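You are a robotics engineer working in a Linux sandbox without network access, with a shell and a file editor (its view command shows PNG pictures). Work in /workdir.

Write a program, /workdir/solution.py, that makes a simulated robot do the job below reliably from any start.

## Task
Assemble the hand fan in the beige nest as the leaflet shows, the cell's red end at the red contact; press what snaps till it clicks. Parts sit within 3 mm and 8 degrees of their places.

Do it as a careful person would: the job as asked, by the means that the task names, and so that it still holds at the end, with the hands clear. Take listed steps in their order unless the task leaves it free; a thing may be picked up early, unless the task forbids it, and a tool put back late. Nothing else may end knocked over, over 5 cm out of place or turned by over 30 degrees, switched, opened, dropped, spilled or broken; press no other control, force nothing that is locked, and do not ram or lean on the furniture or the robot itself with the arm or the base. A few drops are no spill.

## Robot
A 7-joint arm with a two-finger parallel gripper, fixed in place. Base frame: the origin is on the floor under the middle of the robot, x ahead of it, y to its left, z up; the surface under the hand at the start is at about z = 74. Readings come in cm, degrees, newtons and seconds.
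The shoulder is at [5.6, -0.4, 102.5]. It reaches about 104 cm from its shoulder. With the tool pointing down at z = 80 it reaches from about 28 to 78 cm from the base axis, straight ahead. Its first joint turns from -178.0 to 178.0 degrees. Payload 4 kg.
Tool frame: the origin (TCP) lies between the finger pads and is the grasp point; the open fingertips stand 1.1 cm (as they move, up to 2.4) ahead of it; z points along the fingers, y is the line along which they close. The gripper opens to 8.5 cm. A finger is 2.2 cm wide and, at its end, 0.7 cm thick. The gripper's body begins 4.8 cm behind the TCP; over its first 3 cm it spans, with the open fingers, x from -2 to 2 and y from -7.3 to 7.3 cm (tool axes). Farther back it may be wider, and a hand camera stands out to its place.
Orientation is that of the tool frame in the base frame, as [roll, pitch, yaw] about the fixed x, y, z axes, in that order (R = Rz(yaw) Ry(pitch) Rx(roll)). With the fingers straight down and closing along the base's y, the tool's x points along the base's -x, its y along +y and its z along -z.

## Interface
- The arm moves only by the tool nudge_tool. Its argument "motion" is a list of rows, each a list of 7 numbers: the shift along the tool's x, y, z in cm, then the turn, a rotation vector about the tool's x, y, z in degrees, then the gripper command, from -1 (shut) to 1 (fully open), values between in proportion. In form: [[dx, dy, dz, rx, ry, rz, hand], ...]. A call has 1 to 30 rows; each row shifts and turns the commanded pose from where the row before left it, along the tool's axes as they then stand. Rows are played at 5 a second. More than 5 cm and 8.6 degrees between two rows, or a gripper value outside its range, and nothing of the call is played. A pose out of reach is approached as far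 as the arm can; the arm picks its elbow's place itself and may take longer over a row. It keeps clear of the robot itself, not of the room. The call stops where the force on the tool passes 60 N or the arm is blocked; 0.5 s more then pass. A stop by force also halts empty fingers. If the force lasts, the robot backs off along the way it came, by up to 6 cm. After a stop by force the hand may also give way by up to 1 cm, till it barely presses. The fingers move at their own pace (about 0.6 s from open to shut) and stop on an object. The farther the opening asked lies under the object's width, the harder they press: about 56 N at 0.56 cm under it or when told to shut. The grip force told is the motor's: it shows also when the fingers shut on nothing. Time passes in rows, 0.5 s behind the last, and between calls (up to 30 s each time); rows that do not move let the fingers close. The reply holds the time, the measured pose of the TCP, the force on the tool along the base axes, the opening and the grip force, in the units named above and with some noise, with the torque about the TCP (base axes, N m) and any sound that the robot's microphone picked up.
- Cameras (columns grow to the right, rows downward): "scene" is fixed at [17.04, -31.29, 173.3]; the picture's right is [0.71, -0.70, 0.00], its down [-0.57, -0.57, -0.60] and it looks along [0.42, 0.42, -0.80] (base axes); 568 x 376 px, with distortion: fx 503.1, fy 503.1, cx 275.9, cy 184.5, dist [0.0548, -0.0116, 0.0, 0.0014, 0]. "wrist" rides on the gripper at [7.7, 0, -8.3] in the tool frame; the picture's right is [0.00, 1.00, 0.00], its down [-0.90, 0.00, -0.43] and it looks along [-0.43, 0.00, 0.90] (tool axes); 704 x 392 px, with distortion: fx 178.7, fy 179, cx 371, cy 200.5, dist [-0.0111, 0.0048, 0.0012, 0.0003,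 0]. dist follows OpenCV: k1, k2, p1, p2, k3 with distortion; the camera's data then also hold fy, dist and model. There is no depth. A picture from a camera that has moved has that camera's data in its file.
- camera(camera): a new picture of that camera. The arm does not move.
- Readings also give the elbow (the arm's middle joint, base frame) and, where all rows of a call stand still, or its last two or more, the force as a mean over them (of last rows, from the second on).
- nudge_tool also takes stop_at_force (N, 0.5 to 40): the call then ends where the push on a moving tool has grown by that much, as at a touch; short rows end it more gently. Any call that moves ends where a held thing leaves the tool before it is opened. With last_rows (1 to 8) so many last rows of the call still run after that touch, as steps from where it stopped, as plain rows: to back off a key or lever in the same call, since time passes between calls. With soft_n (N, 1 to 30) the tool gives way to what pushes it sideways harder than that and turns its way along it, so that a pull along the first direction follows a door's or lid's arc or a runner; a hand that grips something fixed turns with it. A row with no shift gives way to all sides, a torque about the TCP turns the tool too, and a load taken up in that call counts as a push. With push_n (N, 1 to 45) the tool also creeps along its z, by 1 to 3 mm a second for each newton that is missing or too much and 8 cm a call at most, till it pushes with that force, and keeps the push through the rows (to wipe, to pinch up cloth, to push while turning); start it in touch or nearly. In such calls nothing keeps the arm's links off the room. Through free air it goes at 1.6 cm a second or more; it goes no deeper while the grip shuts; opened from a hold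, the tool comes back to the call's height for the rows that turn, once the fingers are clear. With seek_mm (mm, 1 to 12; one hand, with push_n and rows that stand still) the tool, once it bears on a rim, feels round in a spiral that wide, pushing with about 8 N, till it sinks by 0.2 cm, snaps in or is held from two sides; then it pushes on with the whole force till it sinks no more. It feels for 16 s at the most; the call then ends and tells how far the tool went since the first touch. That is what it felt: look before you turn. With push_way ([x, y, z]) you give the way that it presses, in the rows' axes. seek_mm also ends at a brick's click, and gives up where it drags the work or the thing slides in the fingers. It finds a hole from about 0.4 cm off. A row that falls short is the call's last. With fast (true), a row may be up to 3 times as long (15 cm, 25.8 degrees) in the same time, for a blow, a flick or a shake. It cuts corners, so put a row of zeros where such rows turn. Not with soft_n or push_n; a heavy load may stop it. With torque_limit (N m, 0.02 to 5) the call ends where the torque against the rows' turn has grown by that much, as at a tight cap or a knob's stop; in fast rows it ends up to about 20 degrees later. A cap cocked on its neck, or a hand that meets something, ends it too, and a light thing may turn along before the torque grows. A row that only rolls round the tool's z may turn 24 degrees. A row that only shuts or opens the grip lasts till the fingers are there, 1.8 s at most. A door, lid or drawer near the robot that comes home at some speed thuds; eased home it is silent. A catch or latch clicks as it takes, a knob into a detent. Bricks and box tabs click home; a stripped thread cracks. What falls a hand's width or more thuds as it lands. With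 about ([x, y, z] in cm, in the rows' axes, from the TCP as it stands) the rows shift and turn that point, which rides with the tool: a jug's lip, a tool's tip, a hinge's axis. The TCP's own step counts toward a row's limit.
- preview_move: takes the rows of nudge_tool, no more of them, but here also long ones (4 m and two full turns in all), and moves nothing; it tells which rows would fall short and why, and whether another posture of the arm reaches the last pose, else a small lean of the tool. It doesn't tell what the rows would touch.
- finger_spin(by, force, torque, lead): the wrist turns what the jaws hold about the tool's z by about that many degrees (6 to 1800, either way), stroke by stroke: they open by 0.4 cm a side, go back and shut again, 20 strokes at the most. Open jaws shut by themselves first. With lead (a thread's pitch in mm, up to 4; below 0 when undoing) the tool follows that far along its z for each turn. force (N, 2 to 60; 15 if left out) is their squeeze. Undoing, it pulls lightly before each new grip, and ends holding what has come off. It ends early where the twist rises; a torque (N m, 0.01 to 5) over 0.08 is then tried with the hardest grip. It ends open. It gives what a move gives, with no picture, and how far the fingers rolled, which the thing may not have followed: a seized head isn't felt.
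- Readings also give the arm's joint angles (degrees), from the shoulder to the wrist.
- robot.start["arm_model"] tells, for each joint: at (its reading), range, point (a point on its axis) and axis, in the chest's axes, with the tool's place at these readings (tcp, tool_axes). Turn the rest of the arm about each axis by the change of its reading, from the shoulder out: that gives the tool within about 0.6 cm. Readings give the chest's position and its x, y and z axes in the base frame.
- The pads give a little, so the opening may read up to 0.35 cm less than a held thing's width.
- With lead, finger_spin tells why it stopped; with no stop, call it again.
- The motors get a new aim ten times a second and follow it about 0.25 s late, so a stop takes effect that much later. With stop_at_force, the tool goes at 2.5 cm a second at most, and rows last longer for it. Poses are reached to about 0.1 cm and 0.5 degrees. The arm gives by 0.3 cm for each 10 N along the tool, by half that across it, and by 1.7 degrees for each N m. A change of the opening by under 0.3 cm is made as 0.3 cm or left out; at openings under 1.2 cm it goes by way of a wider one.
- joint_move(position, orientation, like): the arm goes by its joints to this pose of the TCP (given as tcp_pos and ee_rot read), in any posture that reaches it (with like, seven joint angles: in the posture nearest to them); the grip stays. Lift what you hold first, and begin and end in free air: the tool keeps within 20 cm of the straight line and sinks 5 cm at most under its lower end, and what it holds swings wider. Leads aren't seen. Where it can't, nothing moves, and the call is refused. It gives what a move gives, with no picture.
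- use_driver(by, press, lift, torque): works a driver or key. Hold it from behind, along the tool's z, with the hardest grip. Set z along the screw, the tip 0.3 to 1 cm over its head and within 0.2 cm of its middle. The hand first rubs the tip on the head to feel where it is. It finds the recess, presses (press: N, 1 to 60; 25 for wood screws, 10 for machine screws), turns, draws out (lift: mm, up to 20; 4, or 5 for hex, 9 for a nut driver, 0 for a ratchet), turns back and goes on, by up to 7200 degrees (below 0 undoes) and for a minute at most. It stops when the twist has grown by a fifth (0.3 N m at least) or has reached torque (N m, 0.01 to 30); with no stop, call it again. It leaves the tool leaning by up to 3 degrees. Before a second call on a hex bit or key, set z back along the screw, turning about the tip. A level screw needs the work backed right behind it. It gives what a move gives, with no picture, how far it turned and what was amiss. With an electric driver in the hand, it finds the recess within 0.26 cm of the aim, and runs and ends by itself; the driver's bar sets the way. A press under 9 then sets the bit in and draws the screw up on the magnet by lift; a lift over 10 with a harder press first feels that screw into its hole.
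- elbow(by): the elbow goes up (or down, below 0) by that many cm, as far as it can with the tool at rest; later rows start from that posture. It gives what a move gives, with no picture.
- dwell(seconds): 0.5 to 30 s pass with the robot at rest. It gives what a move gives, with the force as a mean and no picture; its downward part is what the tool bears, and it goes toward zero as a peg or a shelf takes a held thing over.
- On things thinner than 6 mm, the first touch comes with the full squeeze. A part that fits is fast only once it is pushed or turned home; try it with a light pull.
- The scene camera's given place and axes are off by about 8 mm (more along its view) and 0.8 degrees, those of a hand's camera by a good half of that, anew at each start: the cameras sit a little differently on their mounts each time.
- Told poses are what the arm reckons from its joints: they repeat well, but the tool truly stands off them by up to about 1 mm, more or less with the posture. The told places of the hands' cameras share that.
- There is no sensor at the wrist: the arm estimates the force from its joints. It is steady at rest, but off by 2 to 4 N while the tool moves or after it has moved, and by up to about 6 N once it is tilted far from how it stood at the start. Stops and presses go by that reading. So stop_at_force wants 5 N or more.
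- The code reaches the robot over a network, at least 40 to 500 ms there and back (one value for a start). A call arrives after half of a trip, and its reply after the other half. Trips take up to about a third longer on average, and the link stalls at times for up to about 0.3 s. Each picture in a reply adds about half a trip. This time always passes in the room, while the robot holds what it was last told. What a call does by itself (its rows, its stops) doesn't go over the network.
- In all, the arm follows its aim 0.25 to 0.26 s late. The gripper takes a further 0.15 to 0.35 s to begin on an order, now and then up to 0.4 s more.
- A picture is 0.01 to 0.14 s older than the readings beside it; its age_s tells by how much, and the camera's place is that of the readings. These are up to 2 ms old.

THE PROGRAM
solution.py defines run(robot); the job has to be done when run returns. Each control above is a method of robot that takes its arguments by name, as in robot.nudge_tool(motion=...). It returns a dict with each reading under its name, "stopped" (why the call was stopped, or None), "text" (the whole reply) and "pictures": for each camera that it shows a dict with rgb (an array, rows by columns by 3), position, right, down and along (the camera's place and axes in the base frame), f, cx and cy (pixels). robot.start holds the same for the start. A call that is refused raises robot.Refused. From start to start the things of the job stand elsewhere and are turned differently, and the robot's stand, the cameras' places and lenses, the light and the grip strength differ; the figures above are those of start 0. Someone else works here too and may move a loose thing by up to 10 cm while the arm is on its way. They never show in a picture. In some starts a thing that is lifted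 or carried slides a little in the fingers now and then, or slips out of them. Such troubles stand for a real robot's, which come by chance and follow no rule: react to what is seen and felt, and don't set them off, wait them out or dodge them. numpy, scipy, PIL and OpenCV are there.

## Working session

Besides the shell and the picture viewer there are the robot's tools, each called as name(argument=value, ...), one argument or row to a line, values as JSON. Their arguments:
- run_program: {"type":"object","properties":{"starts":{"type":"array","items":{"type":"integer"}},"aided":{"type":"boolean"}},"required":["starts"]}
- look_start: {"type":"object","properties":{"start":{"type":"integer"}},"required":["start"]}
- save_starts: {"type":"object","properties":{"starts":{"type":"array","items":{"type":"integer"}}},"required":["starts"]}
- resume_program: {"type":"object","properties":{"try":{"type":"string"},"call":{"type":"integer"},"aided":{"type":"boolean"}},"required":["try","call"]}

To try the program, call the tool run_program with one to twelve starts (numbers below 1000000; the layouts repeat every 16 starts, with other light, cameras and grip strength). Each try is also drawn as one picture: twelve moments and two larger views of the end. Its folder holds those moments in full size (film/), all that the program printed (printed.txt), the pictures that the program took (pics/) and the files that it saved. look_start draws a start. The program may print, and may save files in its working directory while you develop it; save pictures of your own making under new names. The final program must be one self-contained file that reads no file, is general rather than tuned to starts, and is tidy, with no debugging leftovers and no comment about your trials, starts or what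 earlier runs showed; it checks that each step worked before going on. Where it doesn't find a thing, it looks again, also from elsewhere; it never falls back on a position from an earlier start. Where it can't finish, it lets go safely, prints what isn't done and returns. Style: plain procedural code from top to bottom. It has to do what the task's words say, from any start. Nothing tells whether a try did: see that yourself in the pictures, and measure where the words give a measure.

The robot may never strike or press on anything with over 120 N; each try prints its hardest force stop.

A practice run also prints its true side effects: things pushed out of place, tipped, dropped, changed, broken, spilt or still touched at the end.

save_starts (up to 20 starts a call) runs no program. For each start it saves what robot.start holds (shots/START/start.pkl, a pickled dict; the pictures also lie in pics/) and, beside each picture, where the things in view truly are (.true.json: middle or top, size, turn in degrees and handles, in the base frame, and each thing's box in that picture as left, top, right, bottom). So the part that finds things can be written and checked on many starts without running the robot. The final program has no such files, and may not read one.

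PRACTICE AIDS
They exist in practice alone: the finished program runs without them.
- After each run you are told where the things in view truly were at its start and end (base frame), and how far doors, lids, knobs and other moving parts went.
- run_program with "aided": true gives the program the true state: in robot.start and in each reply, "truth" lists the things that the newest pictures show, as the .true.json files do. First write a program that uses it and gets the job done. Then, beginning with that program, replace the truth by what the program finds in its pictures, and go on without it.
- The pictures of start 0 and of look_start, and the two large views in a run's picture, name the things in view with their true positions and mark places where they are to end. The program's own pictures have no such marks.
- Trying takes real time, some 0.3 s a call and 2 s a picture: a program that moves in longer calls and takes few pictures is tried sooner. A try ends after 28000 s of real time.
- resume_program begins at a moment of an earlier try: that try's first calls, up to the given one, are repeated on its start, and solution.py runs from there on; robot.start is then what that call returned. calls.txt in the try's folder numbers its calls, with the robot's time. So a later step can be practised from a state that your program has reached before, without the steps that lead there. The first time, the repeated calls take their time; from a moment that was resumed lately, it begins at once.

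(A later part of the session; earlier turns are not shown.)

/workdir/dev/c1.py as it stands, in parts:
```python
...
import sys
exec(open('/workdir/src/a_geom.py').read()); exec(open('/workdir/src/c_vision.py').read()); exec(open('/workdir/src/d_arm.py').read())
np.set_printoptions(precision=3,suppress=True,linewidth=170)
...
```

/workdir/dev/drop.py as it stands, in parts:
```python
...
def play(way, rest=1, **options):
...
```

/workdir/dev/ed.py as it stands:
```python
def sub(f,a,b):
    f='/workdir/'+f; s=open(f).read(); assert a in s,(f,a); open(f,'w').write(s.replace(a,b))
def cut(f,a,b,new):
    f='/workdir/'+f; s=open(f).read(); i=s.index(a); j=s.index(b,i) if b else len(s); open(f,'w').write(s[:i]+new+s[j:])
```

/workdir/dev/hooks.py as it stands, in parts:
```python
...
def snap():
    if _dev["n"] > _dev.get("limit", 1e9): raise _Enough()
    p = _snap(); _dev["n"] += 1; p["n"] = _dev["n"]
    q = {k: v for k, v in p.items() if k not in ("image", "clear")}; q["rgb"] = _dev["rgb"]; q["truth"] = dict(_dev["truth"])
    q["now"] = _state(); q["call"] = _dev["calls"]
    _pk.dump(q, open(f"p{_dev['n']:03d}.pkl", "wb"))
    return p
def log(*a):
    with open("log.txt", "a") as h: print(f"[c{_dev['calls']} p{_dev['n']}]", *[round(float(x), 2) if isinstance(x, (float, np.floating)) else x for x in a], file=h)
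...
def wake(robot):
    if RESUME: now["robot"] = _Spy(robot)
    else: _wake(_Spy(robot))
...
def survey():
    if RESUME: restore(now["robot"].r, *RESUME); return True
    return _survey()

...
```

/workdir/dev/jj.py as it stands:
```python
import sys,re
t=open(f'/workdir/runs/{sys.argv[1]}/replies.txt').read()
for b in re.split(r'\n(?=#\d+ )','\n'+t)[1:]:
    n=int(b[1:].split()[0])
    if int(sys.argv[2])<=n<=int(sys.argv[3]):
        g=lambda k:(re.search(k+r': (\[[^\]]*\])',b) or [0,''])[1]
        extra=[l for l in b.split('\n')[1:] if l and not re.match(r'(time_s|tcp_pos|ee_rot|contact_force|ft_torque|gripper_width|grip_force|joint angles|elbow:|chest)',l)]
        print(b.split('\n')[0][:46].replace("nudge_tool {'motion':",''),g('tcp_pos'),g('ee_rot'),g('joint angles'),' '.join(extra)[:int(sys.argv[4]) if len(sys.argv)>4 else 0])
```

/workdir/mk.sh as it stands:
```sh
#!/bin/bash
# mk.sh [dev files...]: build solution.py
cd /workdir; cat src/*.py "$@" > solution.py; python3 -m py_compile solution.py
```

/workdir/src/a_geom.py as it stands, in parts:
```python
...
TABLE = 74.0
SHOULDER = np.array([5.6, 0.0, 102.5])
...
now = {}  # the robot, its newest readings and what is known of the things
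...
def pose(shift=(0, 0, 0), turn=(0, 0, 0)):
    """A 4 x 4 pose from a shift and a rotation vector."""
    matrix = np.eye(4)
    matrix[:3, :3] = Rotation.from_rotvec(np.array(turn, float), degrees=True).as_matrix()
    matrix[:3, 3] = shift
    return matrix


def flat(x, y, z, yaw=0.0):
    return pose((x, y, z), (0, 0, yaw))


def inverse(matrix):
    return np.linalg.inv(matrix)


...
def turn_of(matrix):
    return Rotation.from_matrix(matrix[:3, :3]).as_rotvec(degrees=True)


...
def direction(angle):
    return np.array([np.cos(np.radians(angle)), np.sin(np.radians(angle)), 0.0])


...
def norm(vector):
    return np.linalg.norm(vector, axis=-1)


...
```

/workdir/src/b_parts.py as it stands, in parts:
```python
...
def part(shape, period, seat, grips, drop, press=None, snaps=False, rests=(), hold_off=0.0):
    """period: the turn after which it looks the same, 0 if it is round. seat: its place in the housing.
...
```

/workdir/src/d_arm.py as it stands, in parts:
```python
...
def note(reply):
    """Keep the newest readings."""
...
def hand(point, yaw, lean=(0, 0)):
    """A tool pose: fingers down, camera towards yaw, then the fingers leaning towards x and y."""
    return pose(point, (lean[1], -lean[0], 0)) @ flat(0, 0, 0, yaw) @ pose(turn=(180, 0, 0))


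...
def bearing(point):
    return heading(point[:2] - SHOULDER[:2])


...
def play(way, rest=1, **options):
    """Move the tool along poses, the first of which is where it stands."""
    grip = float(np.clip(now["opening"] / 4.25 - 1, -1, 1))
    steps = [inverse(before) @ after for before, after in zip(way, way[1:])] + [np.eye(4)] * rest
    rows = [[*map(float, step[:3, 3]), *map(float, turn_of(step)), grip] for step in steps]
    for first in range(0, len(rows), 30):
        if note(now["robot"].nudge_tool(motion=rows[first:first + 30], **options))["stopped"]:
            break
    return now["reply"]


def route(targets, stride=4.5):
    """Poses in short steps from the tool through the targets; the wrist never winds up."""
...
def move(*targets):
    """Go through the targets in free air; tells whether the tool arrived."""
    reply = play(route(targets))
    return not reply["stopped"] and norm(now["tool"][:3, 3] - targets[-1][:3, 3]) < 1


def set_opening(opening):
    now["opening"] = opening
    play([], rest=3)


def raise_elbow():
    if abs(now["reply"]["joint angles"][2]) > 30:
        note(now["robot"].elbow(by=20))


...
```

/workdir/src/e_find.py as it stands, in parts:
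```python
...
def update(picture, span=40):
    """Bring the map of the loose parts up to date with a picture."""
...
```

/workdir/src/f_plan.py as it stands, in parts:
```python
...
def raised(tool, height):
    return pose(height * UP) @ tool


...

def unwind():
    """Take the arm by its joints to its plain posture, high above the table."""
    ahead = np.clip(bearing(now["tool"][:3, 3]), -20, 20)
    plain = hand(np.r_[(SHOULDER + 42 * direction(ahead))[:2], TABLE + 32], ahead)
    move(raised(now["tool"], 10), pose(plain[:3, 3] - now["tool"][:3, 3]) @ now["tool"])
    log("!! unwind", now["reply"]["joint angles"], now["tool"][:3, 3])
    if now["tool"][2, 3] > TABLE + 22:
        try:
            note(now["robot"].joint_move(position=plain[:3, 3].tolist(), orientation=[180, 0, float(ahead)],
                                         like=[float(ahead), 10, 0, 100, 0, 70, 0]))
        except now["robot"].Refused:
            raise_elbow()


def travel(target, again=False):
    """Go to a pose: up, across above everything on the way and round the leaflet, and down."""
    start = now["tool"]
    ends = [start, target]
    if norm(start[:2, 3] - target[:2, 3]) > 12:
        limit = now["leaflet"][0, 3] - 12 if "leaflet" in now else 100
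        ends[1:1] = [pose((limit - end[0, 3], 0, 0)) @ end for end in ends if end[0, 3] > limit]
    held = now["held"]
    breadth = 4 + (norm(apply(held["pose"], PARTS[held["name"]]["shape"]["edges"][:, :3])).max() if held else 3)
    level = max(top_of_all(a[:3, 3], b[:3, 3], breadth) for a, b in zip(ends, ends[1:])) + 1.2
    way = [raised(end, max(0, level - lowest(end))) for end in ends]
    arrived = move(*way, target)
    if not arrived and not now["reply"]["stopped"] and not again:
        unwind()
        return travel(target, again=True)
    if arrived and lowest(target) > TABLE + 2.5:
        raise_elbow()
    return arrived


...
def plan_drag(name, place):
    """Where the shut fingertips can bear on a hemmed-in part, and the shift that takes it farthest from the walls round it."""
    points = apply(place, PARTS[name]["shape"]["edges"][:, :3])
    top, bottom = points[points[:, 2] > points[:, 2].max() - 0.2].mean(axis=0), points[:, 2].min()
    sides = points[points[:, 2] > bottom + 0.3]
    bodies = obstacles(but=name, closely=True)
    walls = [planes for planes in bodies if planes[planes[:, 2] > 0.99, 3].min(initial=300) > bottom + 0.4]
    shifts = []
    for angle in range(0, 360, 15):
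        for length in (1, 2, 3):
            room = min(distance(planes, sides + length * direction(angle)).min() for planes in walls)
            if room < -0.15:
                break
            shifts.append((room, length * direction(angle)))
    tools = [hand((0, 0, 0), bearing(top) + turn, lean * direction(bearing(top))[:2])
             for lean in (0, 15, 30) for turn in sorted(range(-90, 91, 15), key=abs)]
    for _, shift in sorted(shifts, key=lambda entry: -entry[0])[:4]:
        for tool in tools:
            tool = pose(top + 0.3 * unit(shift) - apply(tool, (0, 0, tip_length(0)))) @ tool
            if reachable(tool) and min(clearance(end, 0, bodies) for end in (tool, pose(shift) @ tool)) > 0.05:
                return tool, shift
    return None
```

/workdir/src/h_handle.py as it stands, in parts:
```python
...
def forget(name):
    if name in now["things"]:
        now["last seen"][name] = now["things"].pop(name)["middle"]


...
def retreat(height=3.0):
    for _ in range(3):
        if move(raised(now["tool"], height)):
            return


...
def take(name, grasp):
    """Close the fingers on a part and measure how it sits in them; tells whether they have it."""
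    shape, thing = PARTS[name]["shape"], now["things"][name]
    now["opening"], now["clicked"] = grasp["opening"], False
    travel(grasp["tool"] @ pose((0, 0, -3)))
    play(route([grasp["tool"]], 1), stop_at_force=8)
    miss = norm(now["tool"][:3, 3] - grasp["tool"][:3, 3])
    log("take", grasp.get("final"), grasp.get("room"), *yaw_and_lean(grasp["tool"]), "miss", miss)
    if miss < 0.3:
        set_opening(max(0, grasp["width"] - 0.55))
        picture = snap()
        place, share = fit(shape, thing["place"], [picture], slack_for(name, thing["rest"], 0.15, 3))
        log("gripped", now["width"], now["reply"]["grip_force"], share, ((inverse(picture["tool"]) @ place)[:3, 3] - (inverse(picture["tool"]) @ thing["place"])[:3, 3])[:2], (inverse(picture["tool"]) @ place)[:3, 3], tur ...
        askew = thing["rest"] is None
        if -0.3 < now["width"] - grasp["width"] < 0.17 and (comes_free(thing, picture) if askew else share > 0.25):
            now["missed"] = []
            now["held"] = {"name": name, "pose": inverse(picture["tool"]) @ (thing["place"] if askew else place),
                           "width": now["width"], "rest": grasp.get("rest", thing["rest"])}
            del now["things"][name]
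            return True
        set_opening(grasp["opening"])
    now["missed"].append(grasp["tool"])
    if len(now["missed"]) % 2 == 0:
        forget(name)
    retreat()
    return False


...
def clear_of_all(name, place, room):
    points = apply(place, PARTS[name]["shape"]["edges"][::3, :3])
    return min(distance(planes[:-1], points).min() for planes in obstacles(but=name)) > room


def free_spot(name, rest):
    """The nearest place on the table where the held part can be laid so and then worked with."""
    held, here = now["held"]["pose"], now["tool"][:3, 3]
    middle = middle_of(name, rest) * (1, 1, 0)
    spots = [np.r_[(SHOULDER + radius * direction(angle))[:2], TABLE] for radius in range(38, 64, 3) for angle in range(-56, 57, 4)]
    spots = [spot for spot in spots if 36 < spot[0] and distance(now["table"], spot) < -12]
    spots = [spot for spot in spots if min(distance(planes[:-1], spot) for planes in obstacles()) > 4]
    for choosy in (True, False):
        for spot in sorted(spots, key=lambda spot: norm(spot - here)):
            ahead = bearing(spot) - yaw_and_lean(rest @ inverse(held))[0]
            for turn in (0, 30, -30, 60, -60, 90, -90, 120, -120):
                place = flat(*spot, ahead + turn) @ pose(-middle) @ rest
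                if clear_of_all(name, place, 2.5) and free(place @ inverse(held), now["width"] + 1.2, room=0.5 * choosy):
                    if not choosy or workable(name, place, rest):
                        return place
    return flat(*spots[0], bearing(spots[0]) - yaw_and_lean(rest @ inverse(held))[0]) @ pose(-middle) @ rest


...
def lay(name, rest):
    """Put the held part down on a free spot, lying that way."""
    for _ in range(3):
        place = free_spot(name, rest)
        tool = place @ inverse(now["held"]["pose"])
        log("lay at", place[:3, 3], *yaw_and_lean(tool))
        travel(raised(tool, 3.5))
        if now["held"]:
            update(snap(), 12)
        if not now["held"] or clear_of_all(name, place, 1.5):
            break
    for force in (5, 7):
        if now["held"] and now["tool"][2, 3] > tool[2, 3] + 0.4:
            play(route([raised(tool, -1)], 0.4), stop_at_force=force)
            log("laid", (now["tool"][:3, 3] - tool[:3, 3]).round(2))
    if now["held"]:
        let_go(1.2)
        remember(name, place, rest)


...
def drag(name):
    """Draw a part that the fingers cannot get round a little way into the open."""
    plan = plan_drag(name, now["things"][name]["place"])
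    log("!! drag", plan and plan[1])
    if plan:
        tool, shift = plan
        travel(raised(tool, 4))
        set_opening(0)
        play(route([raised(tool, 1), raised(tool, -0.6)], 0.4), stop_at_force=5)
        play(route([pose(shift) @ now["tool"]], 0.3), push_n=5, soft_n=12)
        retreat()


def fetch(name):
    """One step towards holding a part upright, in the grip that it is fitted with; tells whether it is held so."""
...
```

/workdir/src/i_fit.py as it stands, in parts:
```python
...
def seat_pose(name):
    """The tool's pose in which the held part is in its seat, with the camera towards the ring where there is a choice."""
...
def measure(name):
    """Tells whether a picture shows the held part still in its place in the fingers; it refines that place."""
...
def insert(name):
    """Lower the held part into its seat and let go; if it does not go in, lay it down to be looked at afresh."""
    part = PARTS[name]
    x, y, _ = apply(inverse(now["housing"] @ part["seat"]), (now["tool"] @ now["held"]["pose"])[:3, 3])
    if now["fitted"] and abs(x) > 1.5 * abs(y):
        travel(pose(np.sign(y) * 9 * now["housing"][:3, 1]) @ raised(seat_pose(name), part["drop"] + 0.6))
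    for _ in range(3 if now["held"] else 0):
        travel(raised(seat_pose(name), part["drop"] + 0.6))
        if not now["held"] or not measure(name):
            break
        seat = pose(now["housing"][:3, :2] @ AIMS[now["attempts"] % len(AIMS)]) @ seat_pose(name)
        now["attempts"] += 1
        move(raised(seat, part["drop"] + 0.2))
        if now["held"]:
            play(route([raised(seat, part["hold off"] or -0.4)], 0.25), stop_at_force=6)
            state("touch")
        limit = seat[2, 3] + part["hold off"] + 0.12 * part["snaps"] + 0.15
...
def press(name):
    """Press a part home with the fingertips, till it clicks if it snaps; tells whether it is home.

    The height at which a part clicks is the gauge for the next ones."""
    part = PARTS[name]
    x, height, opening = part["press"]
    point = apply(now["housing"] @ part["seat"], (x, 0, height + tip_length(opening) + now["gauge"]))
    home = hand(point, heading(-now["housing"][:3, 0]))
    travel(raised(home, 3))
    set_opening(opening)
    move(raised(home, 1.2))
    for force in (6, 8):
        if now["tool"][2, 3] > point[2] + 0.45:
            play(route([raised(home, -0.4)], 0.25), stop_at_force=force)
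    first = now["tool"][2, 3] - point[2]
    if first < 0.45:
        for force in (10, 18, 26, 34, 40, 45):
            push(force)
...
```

View /workdir/pics/t.png

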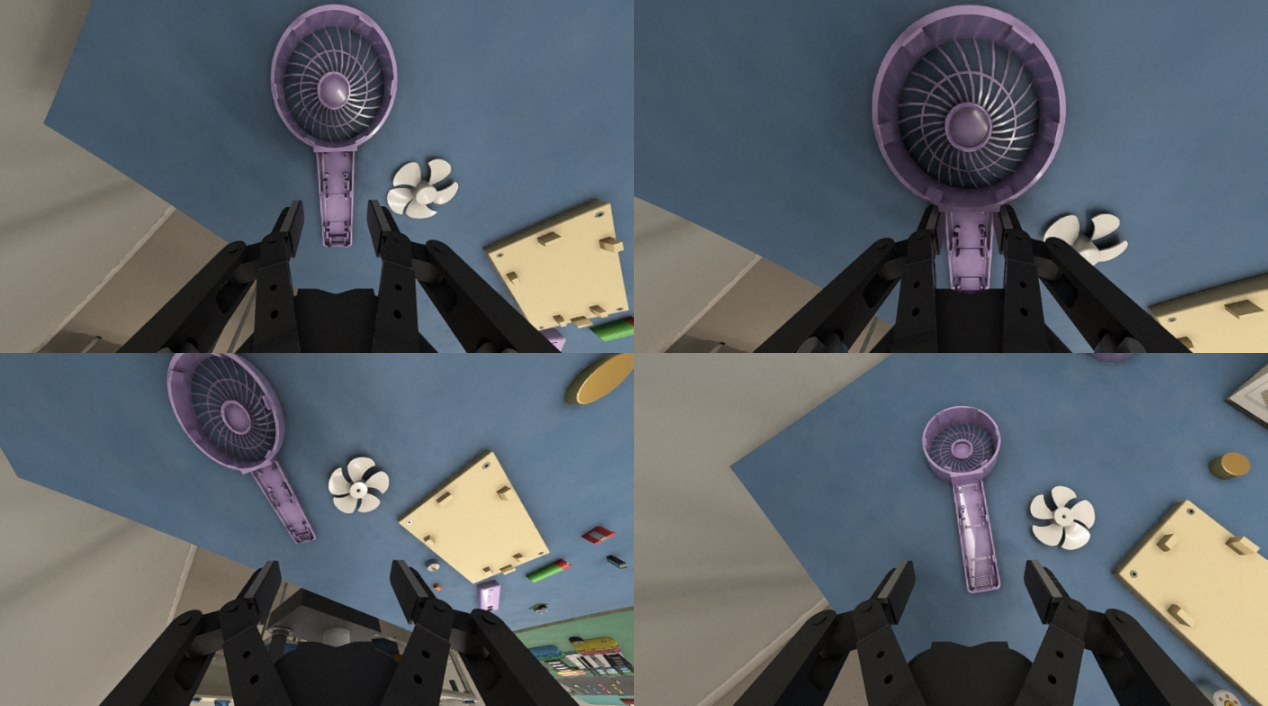

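```bash
cd /workdir && python3 - <<'E'
exec(open('dev/ed.py').read())
s=open('src/f_plan.py').read()
a=s.index('def unwind'); b=s.index('def travel')
s=s[:a]+'''def wrist_flipped():
    """Whether the wrist has come back from a steep lean bent the other way, which leaves it little room to turn."""
    return now["reply"]["joint angles"][5] < 0 and now["tool"][2, 2] < -0.85


def unwind():
    """Take the arm to its plain posture. It can flip its wrist only where the hand is about in line with the forearm."""
    ahead, side = np.clip(bearing(now["tool"][:3, 3]), -20, 20), np.sign(now["reply"]["joint angles"][6])
    high = hand(np.r_[(SHOULDER + 54 * direction(ahead))[:2], TABLE + 26], ahead - 50 * side, 36 * direction(ahead)[:2])
    eased = raised(now["tool"], 4) @ flat(0, 0, 0, 25 * side * (abs(now["reply"]["joint angles"][6]) > 160))
    back = min(0, now["leaflet"][0, 3] - 14 - eased[0, 3]) if "leaflet" in now else 0
    move(eased, pose((back, 0, 8)) @ eased, high)
    raise_elbow()
    log("!! unwind", now["reply"]["joint angles"], now["tool"][:3, 3])
    if now["tool"][2, 3] > TABLE + 20:
        try:
            note(now["robot"].joint_move(position=high[:3, 3].tolist(), like=[float(ahead), 10, 0, 115, 0, 20, float(-50 * side)],
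                                         orientation=Rotation.from_matrix(high[:3, :3]).as_euler("xyz", degrees=True).tolist()))
        except now["robot"].Refused:
            pass
    move(hand(high[:3, 3], ahead))
    log("!! unwound", now["reply"]["joint angles"])


'''+s[b:]
open('src/f_plan.py','w').write(s)
sub('src/f_plan.py','''    if not arrived and not now["reply"]["stopped"] and not again:''','''    if (wrist_flipped() or not arrived) and not now["reply"]["stopped"] and not again:''')
sub('src/f_plan.py','''    top, bottom = points[points[:, 2] > points[:, 2].max() - 0.2].mean(axis=0), points[:, 2].min()
''','''    tops, bottom = points[points[:, 2] > points[:, 2].max() - 0.2], points[:, 2].min()
    top = tops.mean(axis=0) if norm(tops - tops.mean(axis=0)).min() < 2 else tops[norm(tops - points.mean(axis=0)).argmin()]
''')
sub('src/h_handle.py','''    travel(grasp["tool"] @ pose((0, 0, -3)))
    play(route([grasp["tool"]], 1), stop_at_force=8)
''','''    if travel(grasp["tool"] @ pose((0, 0, -3))):
        play(route([grasp["tool"]], 1), stop_at_force=8)
''')
sub('src/h_handle.py','''        play(route([pose(shift) @ now["tool"]], 0.3), push_n=5, soft_n=12)
        retreat()
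''','''        play(route([pose(shift) @ now["tool"]], 0.3), push_n=5, soft_n=12)
        retreat(10)
    forget(name)
    update(snap(), 20)
''')
sub('src/i_fit.py','''        travel(raised(seat_pose(name), part["drop"] + 0.6))
        if not now["held"] or not measure(name):''','''        if not travel(raised(seat_pose(name), part["drop"] + 0.6)) or not now["held"] or not measure(name):''')
sub('src/i_fit.py','''    travel(raised(home, 3))
''','''    if not travel(raised(home, 3)):
        return False
''')
E
cat > dev/e6.py <<'E'

def run(robot):
    wake(robot); survey()
    for flip in range(4):
        p=np.array([(50,-25,88),(45,30,88),(60,-10,92),(52,10,90)][flip],float); b=bearing(p); sd=(1,-1,1,-1)[flip]
        _travel=move
        move(hand(p,b)); raise_elbow()
        move(hand(p,b,62*direction(b)[:2])); log("lean",now["reply"]["joint angles"])
        move(hand(p,b,62*direction(b+40*sd)[:2]),hand(p,b,30*direction(b+70*sd)[:2]),hand(p,b)); log("back",now["reply"]["joint angles"],wrist_flipped())
        if flip<2: log("arrived",travel(hand(p,b-90*sd)),now["reply"]["joint angles"])
        else: log("arrived",travel(hand(p+(0,10,-5),b)),now["reply"]["joint angles"])
    print(open("log.txt").read()[-3500:].split("survey")[-1].split("\n",1)[1])
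E
./mk.sh dev/hooks.py dev/e6.py
```

```text
(no output)
```

run_program(
  starts=[56],
  aided=true,
)

```text
start 56: the program ran to its end; ended at 154 s after 55 calls; force stops 0; side effects: none; picture: runs/027_start56/film.png
truly, at the start (base frame, cm): fan housing middle [61.2, 39.6, 75.5], turned 97.0 degrees; circuit board middle [40.6, -7.0, 74.9], turned 176.0 degrees; red contact middle [75.5, -1.1, 74.9], turned -176.0 degrees; black contact middle [77.0, -5.9, 74.9], turned -80.0 degrees; battery cell middle [71.5, -24.9, 74.9], turned 103.0 degrees; charging port middle [70.4, -16.0, 75.0], turned -53.0 degrees; fan motor middle [48.4, 0.1, 75.2], turned -71.0 degrees; small rotor middle [87.2, 33.5, 74.8], turned 42.0 degrees; front grille middle [76.1, 51.0, 75.0], turned 162.0 degrees; centre cap middle [53.9, -7.9, 74.6], turned 72.0 degrees; long cover middle [50.9, -23.9, 74.8], turned -142.0 degrees; speed knob middle [66.1, -21.7, 74.7], turned -143.0 degrees; power key middle [81.7, -28.6, 74.6], turned 109.0 degrees
truly, at the end (base frame, cm): fan housing middle [61.2, 39.6, 75.5], turned 97.0 degrees; circuit board middle [40.6, -7.0, 74.9], turned 176.0 degrees; red contact middle [75.5, -1.1, 74.9], turned -176.0 degrees; black contact middle [77.0, -5.9, 74.9], turned -80.0 degrees; battery cell middle [71.5, -24.9, 74.9], turned 103.0 degrees; charging port middle [70.4, -16.0, 75.0], turned -53.0 degrees; fan motor middle [48.4, 0.1, 75.2], turned -71.0 degrees; small rotor middle [87.2, 33.5, 74.8], turned 42.0 degrees; front grille middle [76.1, 51.0, 75.0], turned 162.0 degrees; centre cap middle [53.9, -7.9, 74.6], turned 72.0 degrees; long cover middle [50.9, -23.9, 74.8], turned -142.0 degrees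; speed knob middle [66.1, -21.7, 74.7], turned -143.0 degrees; power key middle [81.7, -28.6, 74.6], turned 109.0 degrees
[c31 p13] lean [-44.6, 41.1, -20.1, 144.9, -8.0, -64.2, 14.6]
[c32 p13] back [-60.5, 49.3, -57.4, 86.9, 43.3, 68.2, -33.7] False
[c34 p13] arrived True [-41.4, 37.3, -19.0, 88.2, 13.7, 56.7, -101.0]
[c37 p13] lean [28.3, 35.1, -12.3, 145.0, -6.1, -54.7, 8.6]
[c38 p13] back [13.6, 40.8, -40.1, 90.5, -150.8, -59.7, 155.4] True
[c41 p13] !! unwind [1.9, 15.0, -22.5, 111.8, -159.3, -19.0, 110.6] [ 56.335  18.516 100.06 ]
[c43 p13] !! unwound [15.4, 33.5, -8.9, 69.2, 5.2, 77.8, -4.0]
[c45 p13] arrived True [27.3, 35.4, -16.3, 91.3, 11.8, 54.7, 79.5]
[c47 p13] lean [-27.4, 36.0, -22.4, 138.2, -8.8, -55.4, 15.9]
[c48 p13] back [-37.0, 49.8, -55.5, 73.9, 40.4, 76.4, -28.1] False
[c50 p13] arrived True [-4.0, 40.7, -7.0, 81.4, 5.4, 58.2, -14.6]
[c52 p13] lean [13.2, 24.5, 1.2, 144.8, 0.4, -39.4, -0.5]
[c53 p13] back [51.3, 44.3, 67.7, 96.4, -43.9, 69.8, 39.6] False
[c55 p13] arrived True [33.5, 38.2, 16.3, 91.8, -12.8, 52.0, -0.4]
```

```bash
cd /workdir && cat > dev/e6.py <<'E'

def run(robot):
    wake(robot); now["leaflet"]=flat(80,10,74); now["opening"]=now["width"]-0.55*(now["reply"]["grip_force"]>10)
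    log(now["reply"]["joint angles"],now["width"])
    log("arrived",travel(hand((60,-5,86),-85)),now["reply"]["joint angles"],now["width"])
    print(open("log.txt").read())
E
./mk.sh dev/hooks.py dev/e6.py
```

```text
(no output)
```

resume_program(
  try="026_start56",
  call=324,
  aided=true,
)

```text
start 56: the program ran to its end; ended at 626 s after 7 calls; force stops 0; side effects: none; picture: runs/028_start56/film.png
truly, at the start (base frame, cm): fan housing middle [61.2, 39.6, 75.5], turned 97.0 degrees; circuit board middle [40.6, -7.0, 74.9], turned 176.0 degrees; red contact middle [75.5, -1.1, 74.9], turned -176.0 degrees; black contact middle [77.0, -5.9, 74.9], turned -80.0 degrees; battery cell middle [71.5, -24.9, 74.9], turned 103.0 degrees; charging port middle [70.4, -16.0, 75.0], turned -53.0 degrees; fan motor middle [48.4, 0.1, 75.2], turned -71.0 degrees; small rotor middle [87.2, 33.5, 74.8], turned 42.0 degrees; front grille middle [76.1, 51.0, 75.0], turned 162.0 degrees; centre cap middle [53.9, -7.9, 74.6], turned 72.0 degrees; long cover middle [50.9, -23.9, 74.8], turned -142.0 degrees; speed knob middle [66.1, -21.7, 74.7], turned -143.0 degrees; power key middle [81.7, -28.6, 74.6], turned 109.0 degrees
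truly, at the end (base frame, cm): fan housing middle [63.9, 5.9, 76.7], turned -90.0 degrees; circuit board middle [63.9, 5.7, 76.8], turned -89.0 degrees; red contact middle [63.9, 3.5, 76.5], turned -90.0 degrees; black contact middle [63.9, -4.0, 76.5], turned -89.0 degrees; battery cell middle [71.5, -24.9, 74.9], turned 103.0 degrees; charging port middle [63.8, -5.1, 76.5], turned 90.0 degrees; small rotor middle [63.7, 12.8, 77.8], turned 113.0 degrees; front grille middle [76.1, 51.0, 75.0], turned 162.0 degrees; centre cap middle [53.9, -7.9, 74.6], turned 72.0 degrees; long cover middle [50.9, -23.9, 74.8], turned -142.0 degrees; speed knob middle [66.1, -21.7, 74.7], turned -143.0 degrees; power key middle [81.7, -28.6, 74.6], turned 109.0 degrees; leaflet middle [95.9, -1.7, 87.3], turned -94.0 degrees
[c0 p0] [13.8, 79.9, 98.2, 57.8, 94.3, -102.4, -175.4] 3.04
[c3 p0] !! unwind [23.9, 16.0, 44.6, 113.3, 143.0, -22.7, -95.7] [ 58.4  -10.96 100.04]
[c5 p0] !! unwound [-3.0, 33.1, 16.3, 70.1, -9.1, 77.8, 6.8]
[c7 p0] arrived True [8.6, 42.8, 25.0, 82.0, -19.6, 59.8, -64.1] 3.04
```

resume_program(
  try="026_start59",
  call=575,
  aided=true,
)

```text
start 59: the program ran to its end; ended at 1076 s after 6 calls; force stops 0; side effects: hf cover is still touched; picture: runs/029_start59/film.png
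truly, at the start (base frame, cm): fan housing middle [55.6, 47.5, 75.5], turned 76.0 degrees; circuit board middle [70.0, -11.5, 74.9], turned -177.0 degrees; red contact middle [73.7, 10.2, 74.9], turned -7.0 degrees; black contact middle [69.2, 3.5, 74.9], turned -32.0 degrees; battery cell middle [45.9, 3.5, 74.9], turned -78.0 degrees; charging port middle [53.0, -9.4, 75.0], turned 77.0 degrees; fan motor middle [66.7, 52.1, 75.2], turned -11.0 degrees; small rotor middle [70.4, 39.8, 74.8], turned -76.0 degrees; front grille middle [80.2, 58.8, 75.0], turned 28.0 degrees; centre cap middle [43.8, 18.0, 74.6], turned 143.0 degrees; long cover middle [56.5, -2.5, 74.8], turned 6.0 degrees; speed knob middle [78.6, 1.3, 74.7], turned -65.0 degrees; power key middle [73.5, -5.1, 74.6], turned -48.0 degrees
truly, at the end (base frame, cm): fan housing middle [58.8, 15.8, 76.7], turned -90.0 degrees; circuit board middle [58.8, 15.7, 76.8], turned -89.0 degrees; red contact middle [58.8, 13.4, 76.4], turned 90.0 degrees; black contact middle [58.8, 6.0, 76.5], turned 90.0 degrees; battery cell middle [58.8, 9.7, 76.5], turned -90.0 degrees; charging port middle [58.9, 4.8, 76.5], turned 90.0 degrees; small rotor middle [58.9, 22.9, 77.8], turned -18.0 degrees; front grille middle [80.2, 58.8, 75.0], turned 28.0 degrees; centre cap middle [43.8, 18.0, 74.6], turned 143.0 degrees; long cover middle [59.3, -0.2, 90.0], turned -46.0 degrees; speed knob middle [78.6, 1.3, 74.7], turned -65.0 degrees; power key middle [73.5, -5.1, 74.6], turned -48.0 degrees; leaflet middle [91.5, 23.0, 87.3], turned -90.0 degrees
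[c0 p0] [48.1, 76.7, 124.0, 103.2, 110.0, -117.7, -175.5] 4.02
[c3 p0] !! unwind [45.6, 17.1, 50.0, 113.2, 138.8, -24.0, -91.7] [ 59.33   5.5  100.04]
[c4 p0] !! unwound [36.3, 42.8, 62.9, 71.1, 143.0, -86.8, -153.0]
[c5 p0] arrived False [32.8, 80.5, 116.7, 80.2, 95.3, -117.4, -175.2] 4.02
```

```bash
cd /workdir; python3 dev/jj.py 029_start59 1 7 200 | sed 's/, / /g'; cat runs/029_start59/calls.txt | tail -9; sed -n '/^def wrist_flipped/,/^def likeness_to/p' src/f_plan.py; python3 - <<'E'
exec(open('dev/ed.py').read())
sub('src/f_plan.py','''        except now["robot"].Refused:
            pass
''','''        except now["robot"].Refused as refusal:
            print("The wrist could not be unwound:", refusal)
''')
E
./mk.sh dev/hooks.py dev/e6.py
```

```text
#1  7} [48.23 4.29 94.97] [-176.6 -0.7 -59.6] [47.5 76.6 123.5 103.6 109.5 -117.5 -175.4] out of reach approached as far as the arm can: row 2 (row 2: joint 6 7 at its end (1 is at the shoulder); short by 4.0 cm and 6.0 degrees) joints allow a turn about the tool's z of: [0.0 -360.0]
#2  20} [59.31 5.48 99.98] [150.7 -21.7 61.6] [62.9 50.1 102.1 113.6 98.2 -66.5 -62.5] joints allow a turn about the tool's z of: [110.0 -300.0]
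#3 elbow {'by': 20} [59.33 5.5 100.04] [150.8 -22.0 61.7] [45.6 17.1 50.0 113.2 138.8 -24.0 -91.7] out of reach approached as far as the arm can: row 1
#4  10} [59.29 5.39 99.93] [179.7 0.1 5.8] [36.3 42.8 62.9 71.1 143.0 -86.8 -153.0] joints allow a turn about the tool's z of: [30.0 -350.0]
#5  16} [59.67 -0.6 91.94] [-179.8 -0.3 -46.1] [32.8 80.5 116.7 80.2 95.3 -117.4 -175.2] out of reach approached as far as the arm can: row 9 (row 9: joint 6 7 at its end (1 is at the shoulder); short by 0.6 cm and 4.0 degrees) joints allow a turn about the tool's z of: [0.0 -350.0]
572 1060.8 s nudge_tool
573 1061.6 s nudge_tool
574 1062.6 s nudge_tool
575 1062.6 s camera
576 1063.7 s nudge_tool
577 1068.2 s nudge_tool
578 1071.0 s elbow
579 1073.6 s nudge_tool
580 1076.3 s nudge_tool
def wrist_flipped():
    """Whether the wrist has come back from a steep lean bent the other way, which leaves it little room to turn."""
    return now["reply"]["joint angles"][5] < 0 and now["tool"][2, 2] < -0.85


def unwind():
    """Take the arm to its plain posture. It can flip its wrist only where the hand is about in line with the forearm."""
    ahead, side = np.clip(bearing(now["tool"][:3, 3]), -20, 20), np.sign(now["reply"]["joint angles"][6])
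    high = hand(np.r_[(SHOULDER + 54 * direction(ahead))[:2], TABLE + 26], ahead - 50 * side, 36 * direction(ahead)[:2])
    eased = raised(now["tool"], 4) @ flat(0, 0, 0, 25 * side * (abs(now["reply"]["joint angles"][6]) > 160))
    back = min(0, now["leaflet"][0, 3] - 14 - eased[0, 3]) if "leaflet" in now else 0
    move(eased, pose((back, 0, 8)) @ eased, high)
    raise_elbow()
    log("!! unwind", now["reply"]["joint angles"], now["tool"][:3, 3])
    if now["tool"][2, 3] > TABLE + 20:
        try:
            note(now["robot"].joint_move(position=high[:3, 3].tolist(), like=[float(ahead), 10, 0, 115, 0, 20, float(-50 * side)],
                                         orientation=Rotation.from_matrix(high[:3, :3]).as_euler("xyz", degrees=True).tolist()))
        except now["robot"].Refused:
            pass
    move(hand(high[:3, 3], ahead))
    log("!! unwound", now["reply"]["joint angles"])


def travel(target, again=False):
    """Go to a pose: up, across above everything on the way and round the leaflet, and down."""
    start = now["tool"]
    ends = [start, target]
    if norm(start[:2, 3] - target[:2, 3]) > 12:
        limit = now["leaflet"][0, 3] - 12 if "leaflet" in now else 100
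        ends[1:1] = [pose((limit - end[0, 3], 0, 0)) @ end for end in ends if end[0, 3] > limit]
    held = now["held"]
    breadth = 4 + (norm(apply(held["pose"], PARTS[held["name"]]["shape"]["edges"][:, :3])).max() if held else 3)
    level = max(top_of_all(a[:3, 3], b[:3, 3], breadth) for a, b in zip(ends, ends[1:])) + 1.2
    way = [raised(end, max(0, level - lowest(end))) for end in ends]
    arrived = move(*way, target)
    if (wrist_flipped() or not arrived) and not now["reply"]["stopped"] and not again:
        unwind()
        return travel(target, again=True)
    if arrived and lowest(target) > TABLE + 2.5:
        raise_elbow()
    return arrived


def likeness_to_misses(tool):
```

resume_program(
  try="026_start59",
  call=575,
  aided=true,
)

```text
start 59: the program ran to its end; ended at 1076 s after 6 calls; force stops 0; side effects: hf cover is still touched; picture: runs/030_start59/film.png
truly, at the start (base frame, cm): fan housing middle [55.6, 47.5, 75.5], turned 76.0 degrees; circuit board middle [70.0, -11.5, 74.9], turned -177.0 degrees; red contact middle [73.7, 10.2, 74.9], turned -7.0 degrees; black contact middle [69.2, 3.5, 74.9], turned -32.0 degrees; battery cell middle [45.9, 3.5, 74.9], turned -78.0 degrees; charging port middle [53.0, -9.4, 75.0], turned 77.0 degrees; fan motor middle [66.7, 52.1, 75.2], turned -11.0 degrees; small rotor middle [70.4, 39.8, 74.8], turned -76.0 degrees; front grille middle [80.2, 58.8, 75.0], turned 28.0 degrees; centre cap middle [43.8, 18.0, 74.6], turned 143.0 degrees; long cover middle [56.5, -2.5, 74.8], turned 6.0 degrees; speed knob middle [78.6, 1.3, 74.7], turned -65.0 degrees; power key middle [73.5, -5.1, 74.6], turned -48.0 degrees
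truly, at the end (base frame, cm): fan housing middle [58.8, 15.8, 76.7], turned -90.0 degrees; circuit board middle [58.8, 15.7, 76.8], turned -89.0 degrees; red contact middle [58.8, 13.4, 76.4], turned 90.0 degrees; black contact middle [58.8, 6.0, 76.5], turned 90.0 degrees; battery cell middle [58.8, 9.7, 76.5], turned -90.0 degrees; charging port middle [58.9, 4.8, 76.5], turned 90.0 degrees; small rotor middle [58.9, 22.9, 77.8], turned -18.0 degrees; front grille middle [80.2, 58.8, 75.0], turned 28.0 degrees; centre cap middle [43.8, 18.0, 74.6], turned 143.0 degrees; long cover middle [59.2, -0.1, 90.1], turned -46.0 degrees; speed knob middle [78.6, 1.3, 74.7], turned -65.0 degrees; power key middle [73.5, -5.1, 74.6], turned -48.0 degrees; leaflet middle [91.5, 23.0, 87.3], turned -90.0 degrees
The wrist could not be unwound: it found no way there; nothing moved
[c0 p0] [48.1, 76.7, 124.0, 103.2, 110.0, -117.7, -175.5] 4.02
[c3 p0] !! unwind [45.2, 17.1, 49.7, 113.3, 138.3, -23.9, -91.3] [59.38  5.44 99.98]
[c4 p0] !! unwound [35.9, 42.8, 62.6, 70.8, 142.9, -87.1, -153.0]
[c5 p0] arrived False [32.7, 80.2, 116.2, 79.9, 95.6, -117.4, -175.2] 4.02
```

```bash
cd /workdir && cat > dev/e6.py <<'E'

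def run(robot):
    wake(robot); now["leaflet"]=flat(80,10,74); now["opening"]=now["width"]-0.55*(now["reply"]["grip_force"]>10)
    ahead=5; J=lambda t:log(t,now["reply"]["joint angles"],now["tool"][:3,3].round(1))
    def jm(t,p,like):
        try: note(now["robot"].joint_move(position=p[:3, 3].tolist(), like=like, orientation=Rotation.from_matrix(p[:3, :3]).as_euler("xyz", degrees=True).tolist())); J(t+" ok"); return True
        except now["robot"].Refused as e: log(t,str(e)[:80])
    P=np.r_[(SHOULDER + 54 * direction(ahead))[:2], TABLE + 26]
    high = hand(P, ahead + 50, 36 * direction(ahead)[:2])
    move(raised(now["tool"],2)@flat(0,0,0,-15)); J("eased"); move(high); J("high")
    for k in range(3): raise_elbow(); J("elbow")
    like=[5.,10,0,115,0,20,50]
    if not jm("same",high,like):
        move(hand(P,ahead+50,43*direction(ahead)[:2])); raise_elbow(); J("43")
        if not jm("43",now["tool"],like): jm("lower",raised(now["tool"],-8),like)
    print(open("log.txt").read())
E
./mk.sh dev/hooks.py dev/e6.py
```

```text
(no output)
```

resume_program(
  try="026_start59",
  call=575,
  aided=true,
)

```text
start 59: the program ran to its end; ended at 1074 s after 8 calls; force stops 0; side effects: hf cover is still touched; picture: runs/031_start59/film.png
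truly, at the start (base frame, cm): fan housing middle [55.6, 47.5, 75.5], turned 76.0 degrees; circuit board middle [70.0, -11.5, 74.9], turned -177.0 degrees; red contact middle [73.7, 10.2, 74.9], turned -7.0 degrees; black contact middle [69.2, 3.5, 74.9], turned -32.0 degrees; battery cell middle [45.9, 3.5, 74.9], turned -78.0 degrees; charging port middle [53.0, -9.4, 75.0], turned 77.0 degrees; fan motor middle [66.7, 52.1, 75.2], turned -11.0 degrees; small rotor middle [70.4, 39.8, 74.8], turned -76.0 degrees; front grille middle [80.2, 58.8, 75.0], turned 28.0 degrees; centre cap middle [43.8, 18.0, 74.6], turned 143.0 degrees; long cover middle [56.5, -2.5, 74.8], turned 6.0 degrees; speed knob middle [78.6, 1.3, 74.7], turned -65.0 degrees; power key middle [73.5, -5.1, 74.6], turned -48.0 degrees
truly, at the end (base frame, cm): fan housing middle [58.8, 15.8, 76.7], turned -90.0 degrees; circuit board middle [58.8, 15.7, 76.8], turned -89.0 degrees; red contact middle [58.8, 13.4, 76.4], turned 90.0 degrees; black contact middle [58.8, 6.0, 76.5], turned 90.0 degrees; battery cell middle [58.8, 9.7, 76.5], turned -90.0 degrees; charging port middle [58.9, 4.8, 76.5], turned 90.0 degrees; fan motor middle [58.8, 22.8, 76.6], turned -20.0 degrees; small rotor middle [58.9, 22.9, 77.8], turned -18.0 degrees; front grille middle [80.2, 58.8, 75.0], turned 28.0 degrees; centre cap middle [43.8, 18.0, 74.6], turned 143.0 degrees; long cover middle [60.4, 4.3, 98.3], turned 63.0 degrees; speed knob middle [78.6, 1.3, 74.7], turned -65.0 degrees; power key middle [73.5, -5.1, 74.6], turned -48.0 degrees; leaflet middle [91.5, 23.0, 87.3], turned -90.0 degrees
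[c1 p0] eased [53.1, 65.4, 115.0, 101.6, 117.1, -105.8, -166.3] [48.   4.6 97.2]
[c2 p0] high [59.3, 58.2, 109.3, 113.4, 93.5, -78.3, -62.2] [ 59.4   4.7 100. ]
[c3 p0] elbow [41.6, 16.5, 46.6, 113.1, 139.7, -23.7, -92.2] [ 59.4   4.6 100. ]
[c4 p0] elbow [25.8, 14.1, 26.0, 112.6, 156.3, -20.1, -107.6] [ 59.4   4.7 100. ]
[c4 p0] elbow [25.8, 14.1, 26.0, 112.6, 156.3, -20.1, -107.6] [ 59.4   4.7 100. ]
[c4 p0] same it found no way there; nothing moved
[c5 p0] 43 [18.2, 12.2, 15.4, 119.9, 147.0, -6.1, -98.1] [ 59.3   4.7 100. ]
[c5 p0] 43 it found no way there; nothing moved
[c5 p0] lower it found no way there; nothing moved
```

```bash
cd /workdir && python3 - <<'E'
s=open('dev/e6.py').read()
a=s.index('    if not jm("same"')
s=s[:a]+'''    jm("near",raised(high,2),now["reply"]["joint angles"])
    move(hand(P,ahead+50,43*direction(ahead)[:2])); note(now["robot"].elbow(by=20)); J("43")
    move(hand(P,ahead+50,60*direction(ahead)[:2])); J("60")
    for a in (25,50,75): move(hand(P,ahead+50,(60-a/2)*direction(ahead+a*0.8)[:2])); J(f"round{a}")
    move(hand(P,ahead)); J("up")
    print(open("log.txt").read())
'''
open('dev/e6.py','w').write(s)
E
./mk.sh dev/hooks.py dev/e6.py
```

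```text
(no output)
```

resume_program(
  try="026_start59",
  call=575,
  aided=true,
)

```text
start 59: the program ran to its end; ended at 1090 s after 13 calls; force stops 0; side effects: hf cover is still touched; picture: runs/032_start59/film.png
truly, at the start (base frame, cm): fan housing middle [55.6, 47.5, 75.5], turned 76.0 degrees; circuit board middle [70.0, -11.5, 74.9], turned -177.0 degrees; red contact middle [73.7, 10.2, 74.9], turned -7.0 degrees; black contact middle [69.2, 3.5, 74.9], turned -32.0 degrees; battery cell middle [45.9, 3.5, 74.9], turned -78.0 degrees; charging port middle [53.0, -9.4, 75.0], turned 77.0 degrees; fan motor middle [66.7, 52.1, 75.2], turned -11.0 degrees; small rotor middle [70.4, 39.8, 74.8], turned -76.0 degrees; front grille middle [80.2, 58.8, 75.0], turned 28.0 degrees; centre cap middle [43.8, 18.0, 74.6], turned 143.0 degrees; long cover middle [56.5, -2.5, 74.8], turned 6.0 degrees; speed knob middle [78.6, 1.3, 74.7], turned -65.0 degrees; power key middle [73.5, -5.1, 74.6], turned -48.0 degrees
truly, at the end (base frame, cm): fan housing middle [58.8, 15.8, 76.7], turned -90.0 degrees; circuit board middle [58.8, 15.7, 76.8], turned -89.0 degrees; red contact middle [58.8, 13.4, 76.4], turned 90.0 degrees; black contact middle [58.8, 6.0, 76.5], turned 90.0 degrees; battery cell middle [58.8, 9.7, 76.5], turned -90.0 degrees; charging port middle [58.9, 4.8, 76.5], turned 90.0 degrees; small rotor middle [58.9, 22.9, 77.8], turned -18.0 degrees; front grille middle [80.2, 58.8, 75.0], turned 28.0 degrees; centre cap middle [43.8, 18.0, 74.6], turned 143.0 degrees; long cover middle [59.8, 5.5, 98.1], turned -8.0 degrees; speed knob middle [78.6, 1.3, 74.7], turned -65.0 degrees; power key middle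 [73.5, -5.1, 74.6], turned -48.0 degrees; leaflet middle [91.5, 23.0, 87.3], turned -90.0 degrees
[c1 p0] eased [53.1, 65.4, 115.0, 101.6, 117.1, -105.8, -166.3] [48.   4.6 97.2]
[c2 p0] high [59.3, 58.2, 109.3, 113.4, 93.5, -78.3, -62.2] [ 59.4   4.7 100. ]
[c3 p0] elbow [41.6, 16.5, 46.6, 113.1, 139.7, -23.7, -92.2] [ 59.4   4.6 100. ]
[c4 p0] elbow [25.8, 14.1, 26.0, 112.6, 156.3, -20.1, -107.6] [ 59.4   4.7 100. ]
[c4 p0] elbow [25.8, 14.1, 26.0, 112.6, 156.3, -20.1, -107.6] [ 59.4   4.7 100. ]
[c5 p0] near ok [28.8, 12.5, 29.2, 110.5, 159.6, -23.8, -110.8] [ 59.4   4.7 102. ]
[c7 p0] 43 [18.1, 12.3, 15.3, 119.8, 147.1, -6.1, -98.2] [ 59.4   4.7 100. ]
[c8 p0] 60 [-26.5, 20.9, -38.9, 134.2, 159.9, 34.0, -104.3] [ 59.4   4.7 100. ]
[c10 p0] round25 [-46.5, 22.1, -52.7, 121.7, 176.5, 2.1, 173.9] [ 59.4   5.  100.1]
[c11 p0] round50 [-45.5, 21.6, -51.7, 121.1, 176.3, 1.0, 174.1] [ 59.4   5.  100.1]
[c12 p0] round75 [-45.1, 21.3, -51.4, 120.9, 176.5, 0.4, 174.3] [ 59.4   5.2 100.2]
[c13 p0] up [-12.0, 18.3, -16.8, 101.0, 176.5, -35.1, 174.3] [ 59.5   5.2 100. ]
```

```bash
cd /workdir && cat > dev/e6.py <<'E'

def run(robot):
    wake(robot); now["leaflet"]=flat(80,10,74); set_opening(6)
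    log("arrived",travel(hand((60,-5,86),-85)),now["reply"]["joint angles"],now["width"])
    print(open("log.txt").read())
E
./mk.sh dev/hooks.py dev/e6.py
```

```text
(no output)
```

resume_program(
  try="026_start59",
  call=575,
  aided=true,
)

```text
start 59: the program ran to its end; ended at 1089 s after 8 calls; force stops 0; side effects: none; picture: runs/033_start59/film.png
truly, at the start (base frame, cm): fan housing middle [55.6, 47.5, 75.5], turned 76.0 degrees; circuit board middle [70.0, -11.5, 74.9], turned -177.0 degrees; red contact middle [73.7, 10.2, 74.9], turned -7.0 degrees; black contact middle [69.2, 3.5, 74.9], turned -32.0 degrees; battery cell middle [45.9, 3.5, 74.9], turned -78.0 degrees; charging port middle [53.0, -9.4, 75.0], turned 77.0 degrees; fan motor middle [66.7, 52.1, 75.2], turned -11.0 degrees; small rotor middle [70.4, 39.8, 74.8], turned -76.0 degrees; front grille middle [80.2, 58.8, 75.0], turned 28.0 degrees; centre cap middle [43.8, 18.0, 74.6], turned 143.0 degrees; long cover middle [56.5, -2.5, 74.8], turned 6.0 degrees; speed knob middle [78.6, 1.3, 74.7], turned -65.0 degrees; power key middle [73.5, -5.1, 74.6], turned -48.0 degrees
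truly, at the end (base frame, cm): fan housing middle [58.8, 15.8, 76.7], turned -90.0 degrees; circuit board middle [58.8, 15.7, 76.8], turned -89.0 degrees; red contact middle [58.8, 13.4, 76.4], turned 90.0 degrees; black contact middle [58.8, 6.0, 76.5], turned 90.0 degrees; battery cell middle [58.8, 9.7, 76.5], turned -90.0 degrees; charging port middle [58.9, 4.8, 76.5], turned 90.0 degrees; small rotor middle [58.9, 22.9, 77.8], turned -18.0 degrees; front grille middle [80.2, 58.8, 75.0], turned 28.0 degrees; centre cap middle [43.8, 18.0, 74.6], turned 143.0 degrees; long cover middle [44.3, 3.1, 74.8], turned -87.0 degrees; speed knob middle [78.6, 1.3, 74.7], turned -65.0 degrees; power key middle [73.5, -5.1, 74.6], turned -48.0 degrees; leaflet middle [91.5, 23.0, 87.3], turned -90.0 degrees
[c1 p0]       !! heard: thud
[c4 p0] !! unwind [44.7, 16.8, 48.7, 113.3, 139.8, -23.5, -92.5] [ 59.3    5.46 100.  ]
[c6 p0] !! unwound [14.3, 32.8, 15.4, 70.6, -8.2, 77.3, 6.1]
[c8 p0] arrived True [5.2, 42.2, 18.8, 81.9, -15.0, 58.6, -67.9] 6.04
```

```bash
cd /workdir && python3 - <<'E'
exec(open('dev/ed.py').read())
sub('src/f_plan.py','''    """Take the arm to its plain posture. It can flip its wrist only where the hand is about in line with the forearm."""''',
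'''    """Take the arm to its plain posture. The wrist flips back only with an empty hand that is about in line with the forearm."""''')
sub('src/f_plan.py','''    if now["tool"][2, 3] > TABLE + 20:
        try:''','''    if now["tool"][2, 3] > TABLE + 20 and not now["held"]:
        try:''')
sub('src/f_plan.py','''    if (wrist_flipped() or not arrived) and not now["reply"]["stopped"] and not again:''','''    if (not arrived or (wrist_flipped() and not held)) and not now["reply"]["stopped"] and not again:''')
sub('src/h_handle.py','''    for choosy in (True, False):''','''    turns = [turn for turn in (0, 30, -30, 60, -60, 90, -90, 120, -120) if not wrist_flipped() or turn * now["reply"]["joint angles"][4] > 0]
    for choosy in (True, False):''')
sub('src/h_handle.py','''            for turn in (0, 30, -30, 60, -60, 90, -90, 120, -120):
''','''            for turn in turns:
''')
sub('src/h_handle.py','''        travel(raised(tool, 3.5))
        if now["held"]:
            update(snap(), 12)
        if not now["held"] or clear_of_all(name, place, 1.5):''','''        arrived = travel(raised(tool, 3.5))
        if now["held"]:
            update(snap(), 12)
        if not now["held"] or (arrived and clear_of_all(name, place, 1.5)):''')
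sub('src/d_arm.py','''        if note(now["robot"].nudge_tool(motion=rows[first:first + 30], **options))["stopped"]:
            break''','''        behind = first and norm(now["tool"][:3, 3] - way[first][:3, 3]) + norm(turn_of(inverse(now["tool"]) @ way[first])) / 5 > 1.5
        if behind or note(now["robot"].nudge_tool(motion=rows[first:first + 30], **options))["stopped"]:
            break''')
E
grep -n "rest=" src/*.py | grep play; ./mk.sh dev/hooks.py
```

```text
src/d_arm.py:35:def play(way, rest=1, **options):
src/d_arm.py:72:    play([], rest=3)
src/i_fit.py:35:    return play([], rest=6, push_n=force, push_way=list(map(float, way)))
src/i_fit.py:100:            play(route([raised(now["tool"], -0.3)], 0.1), rest=4)
```

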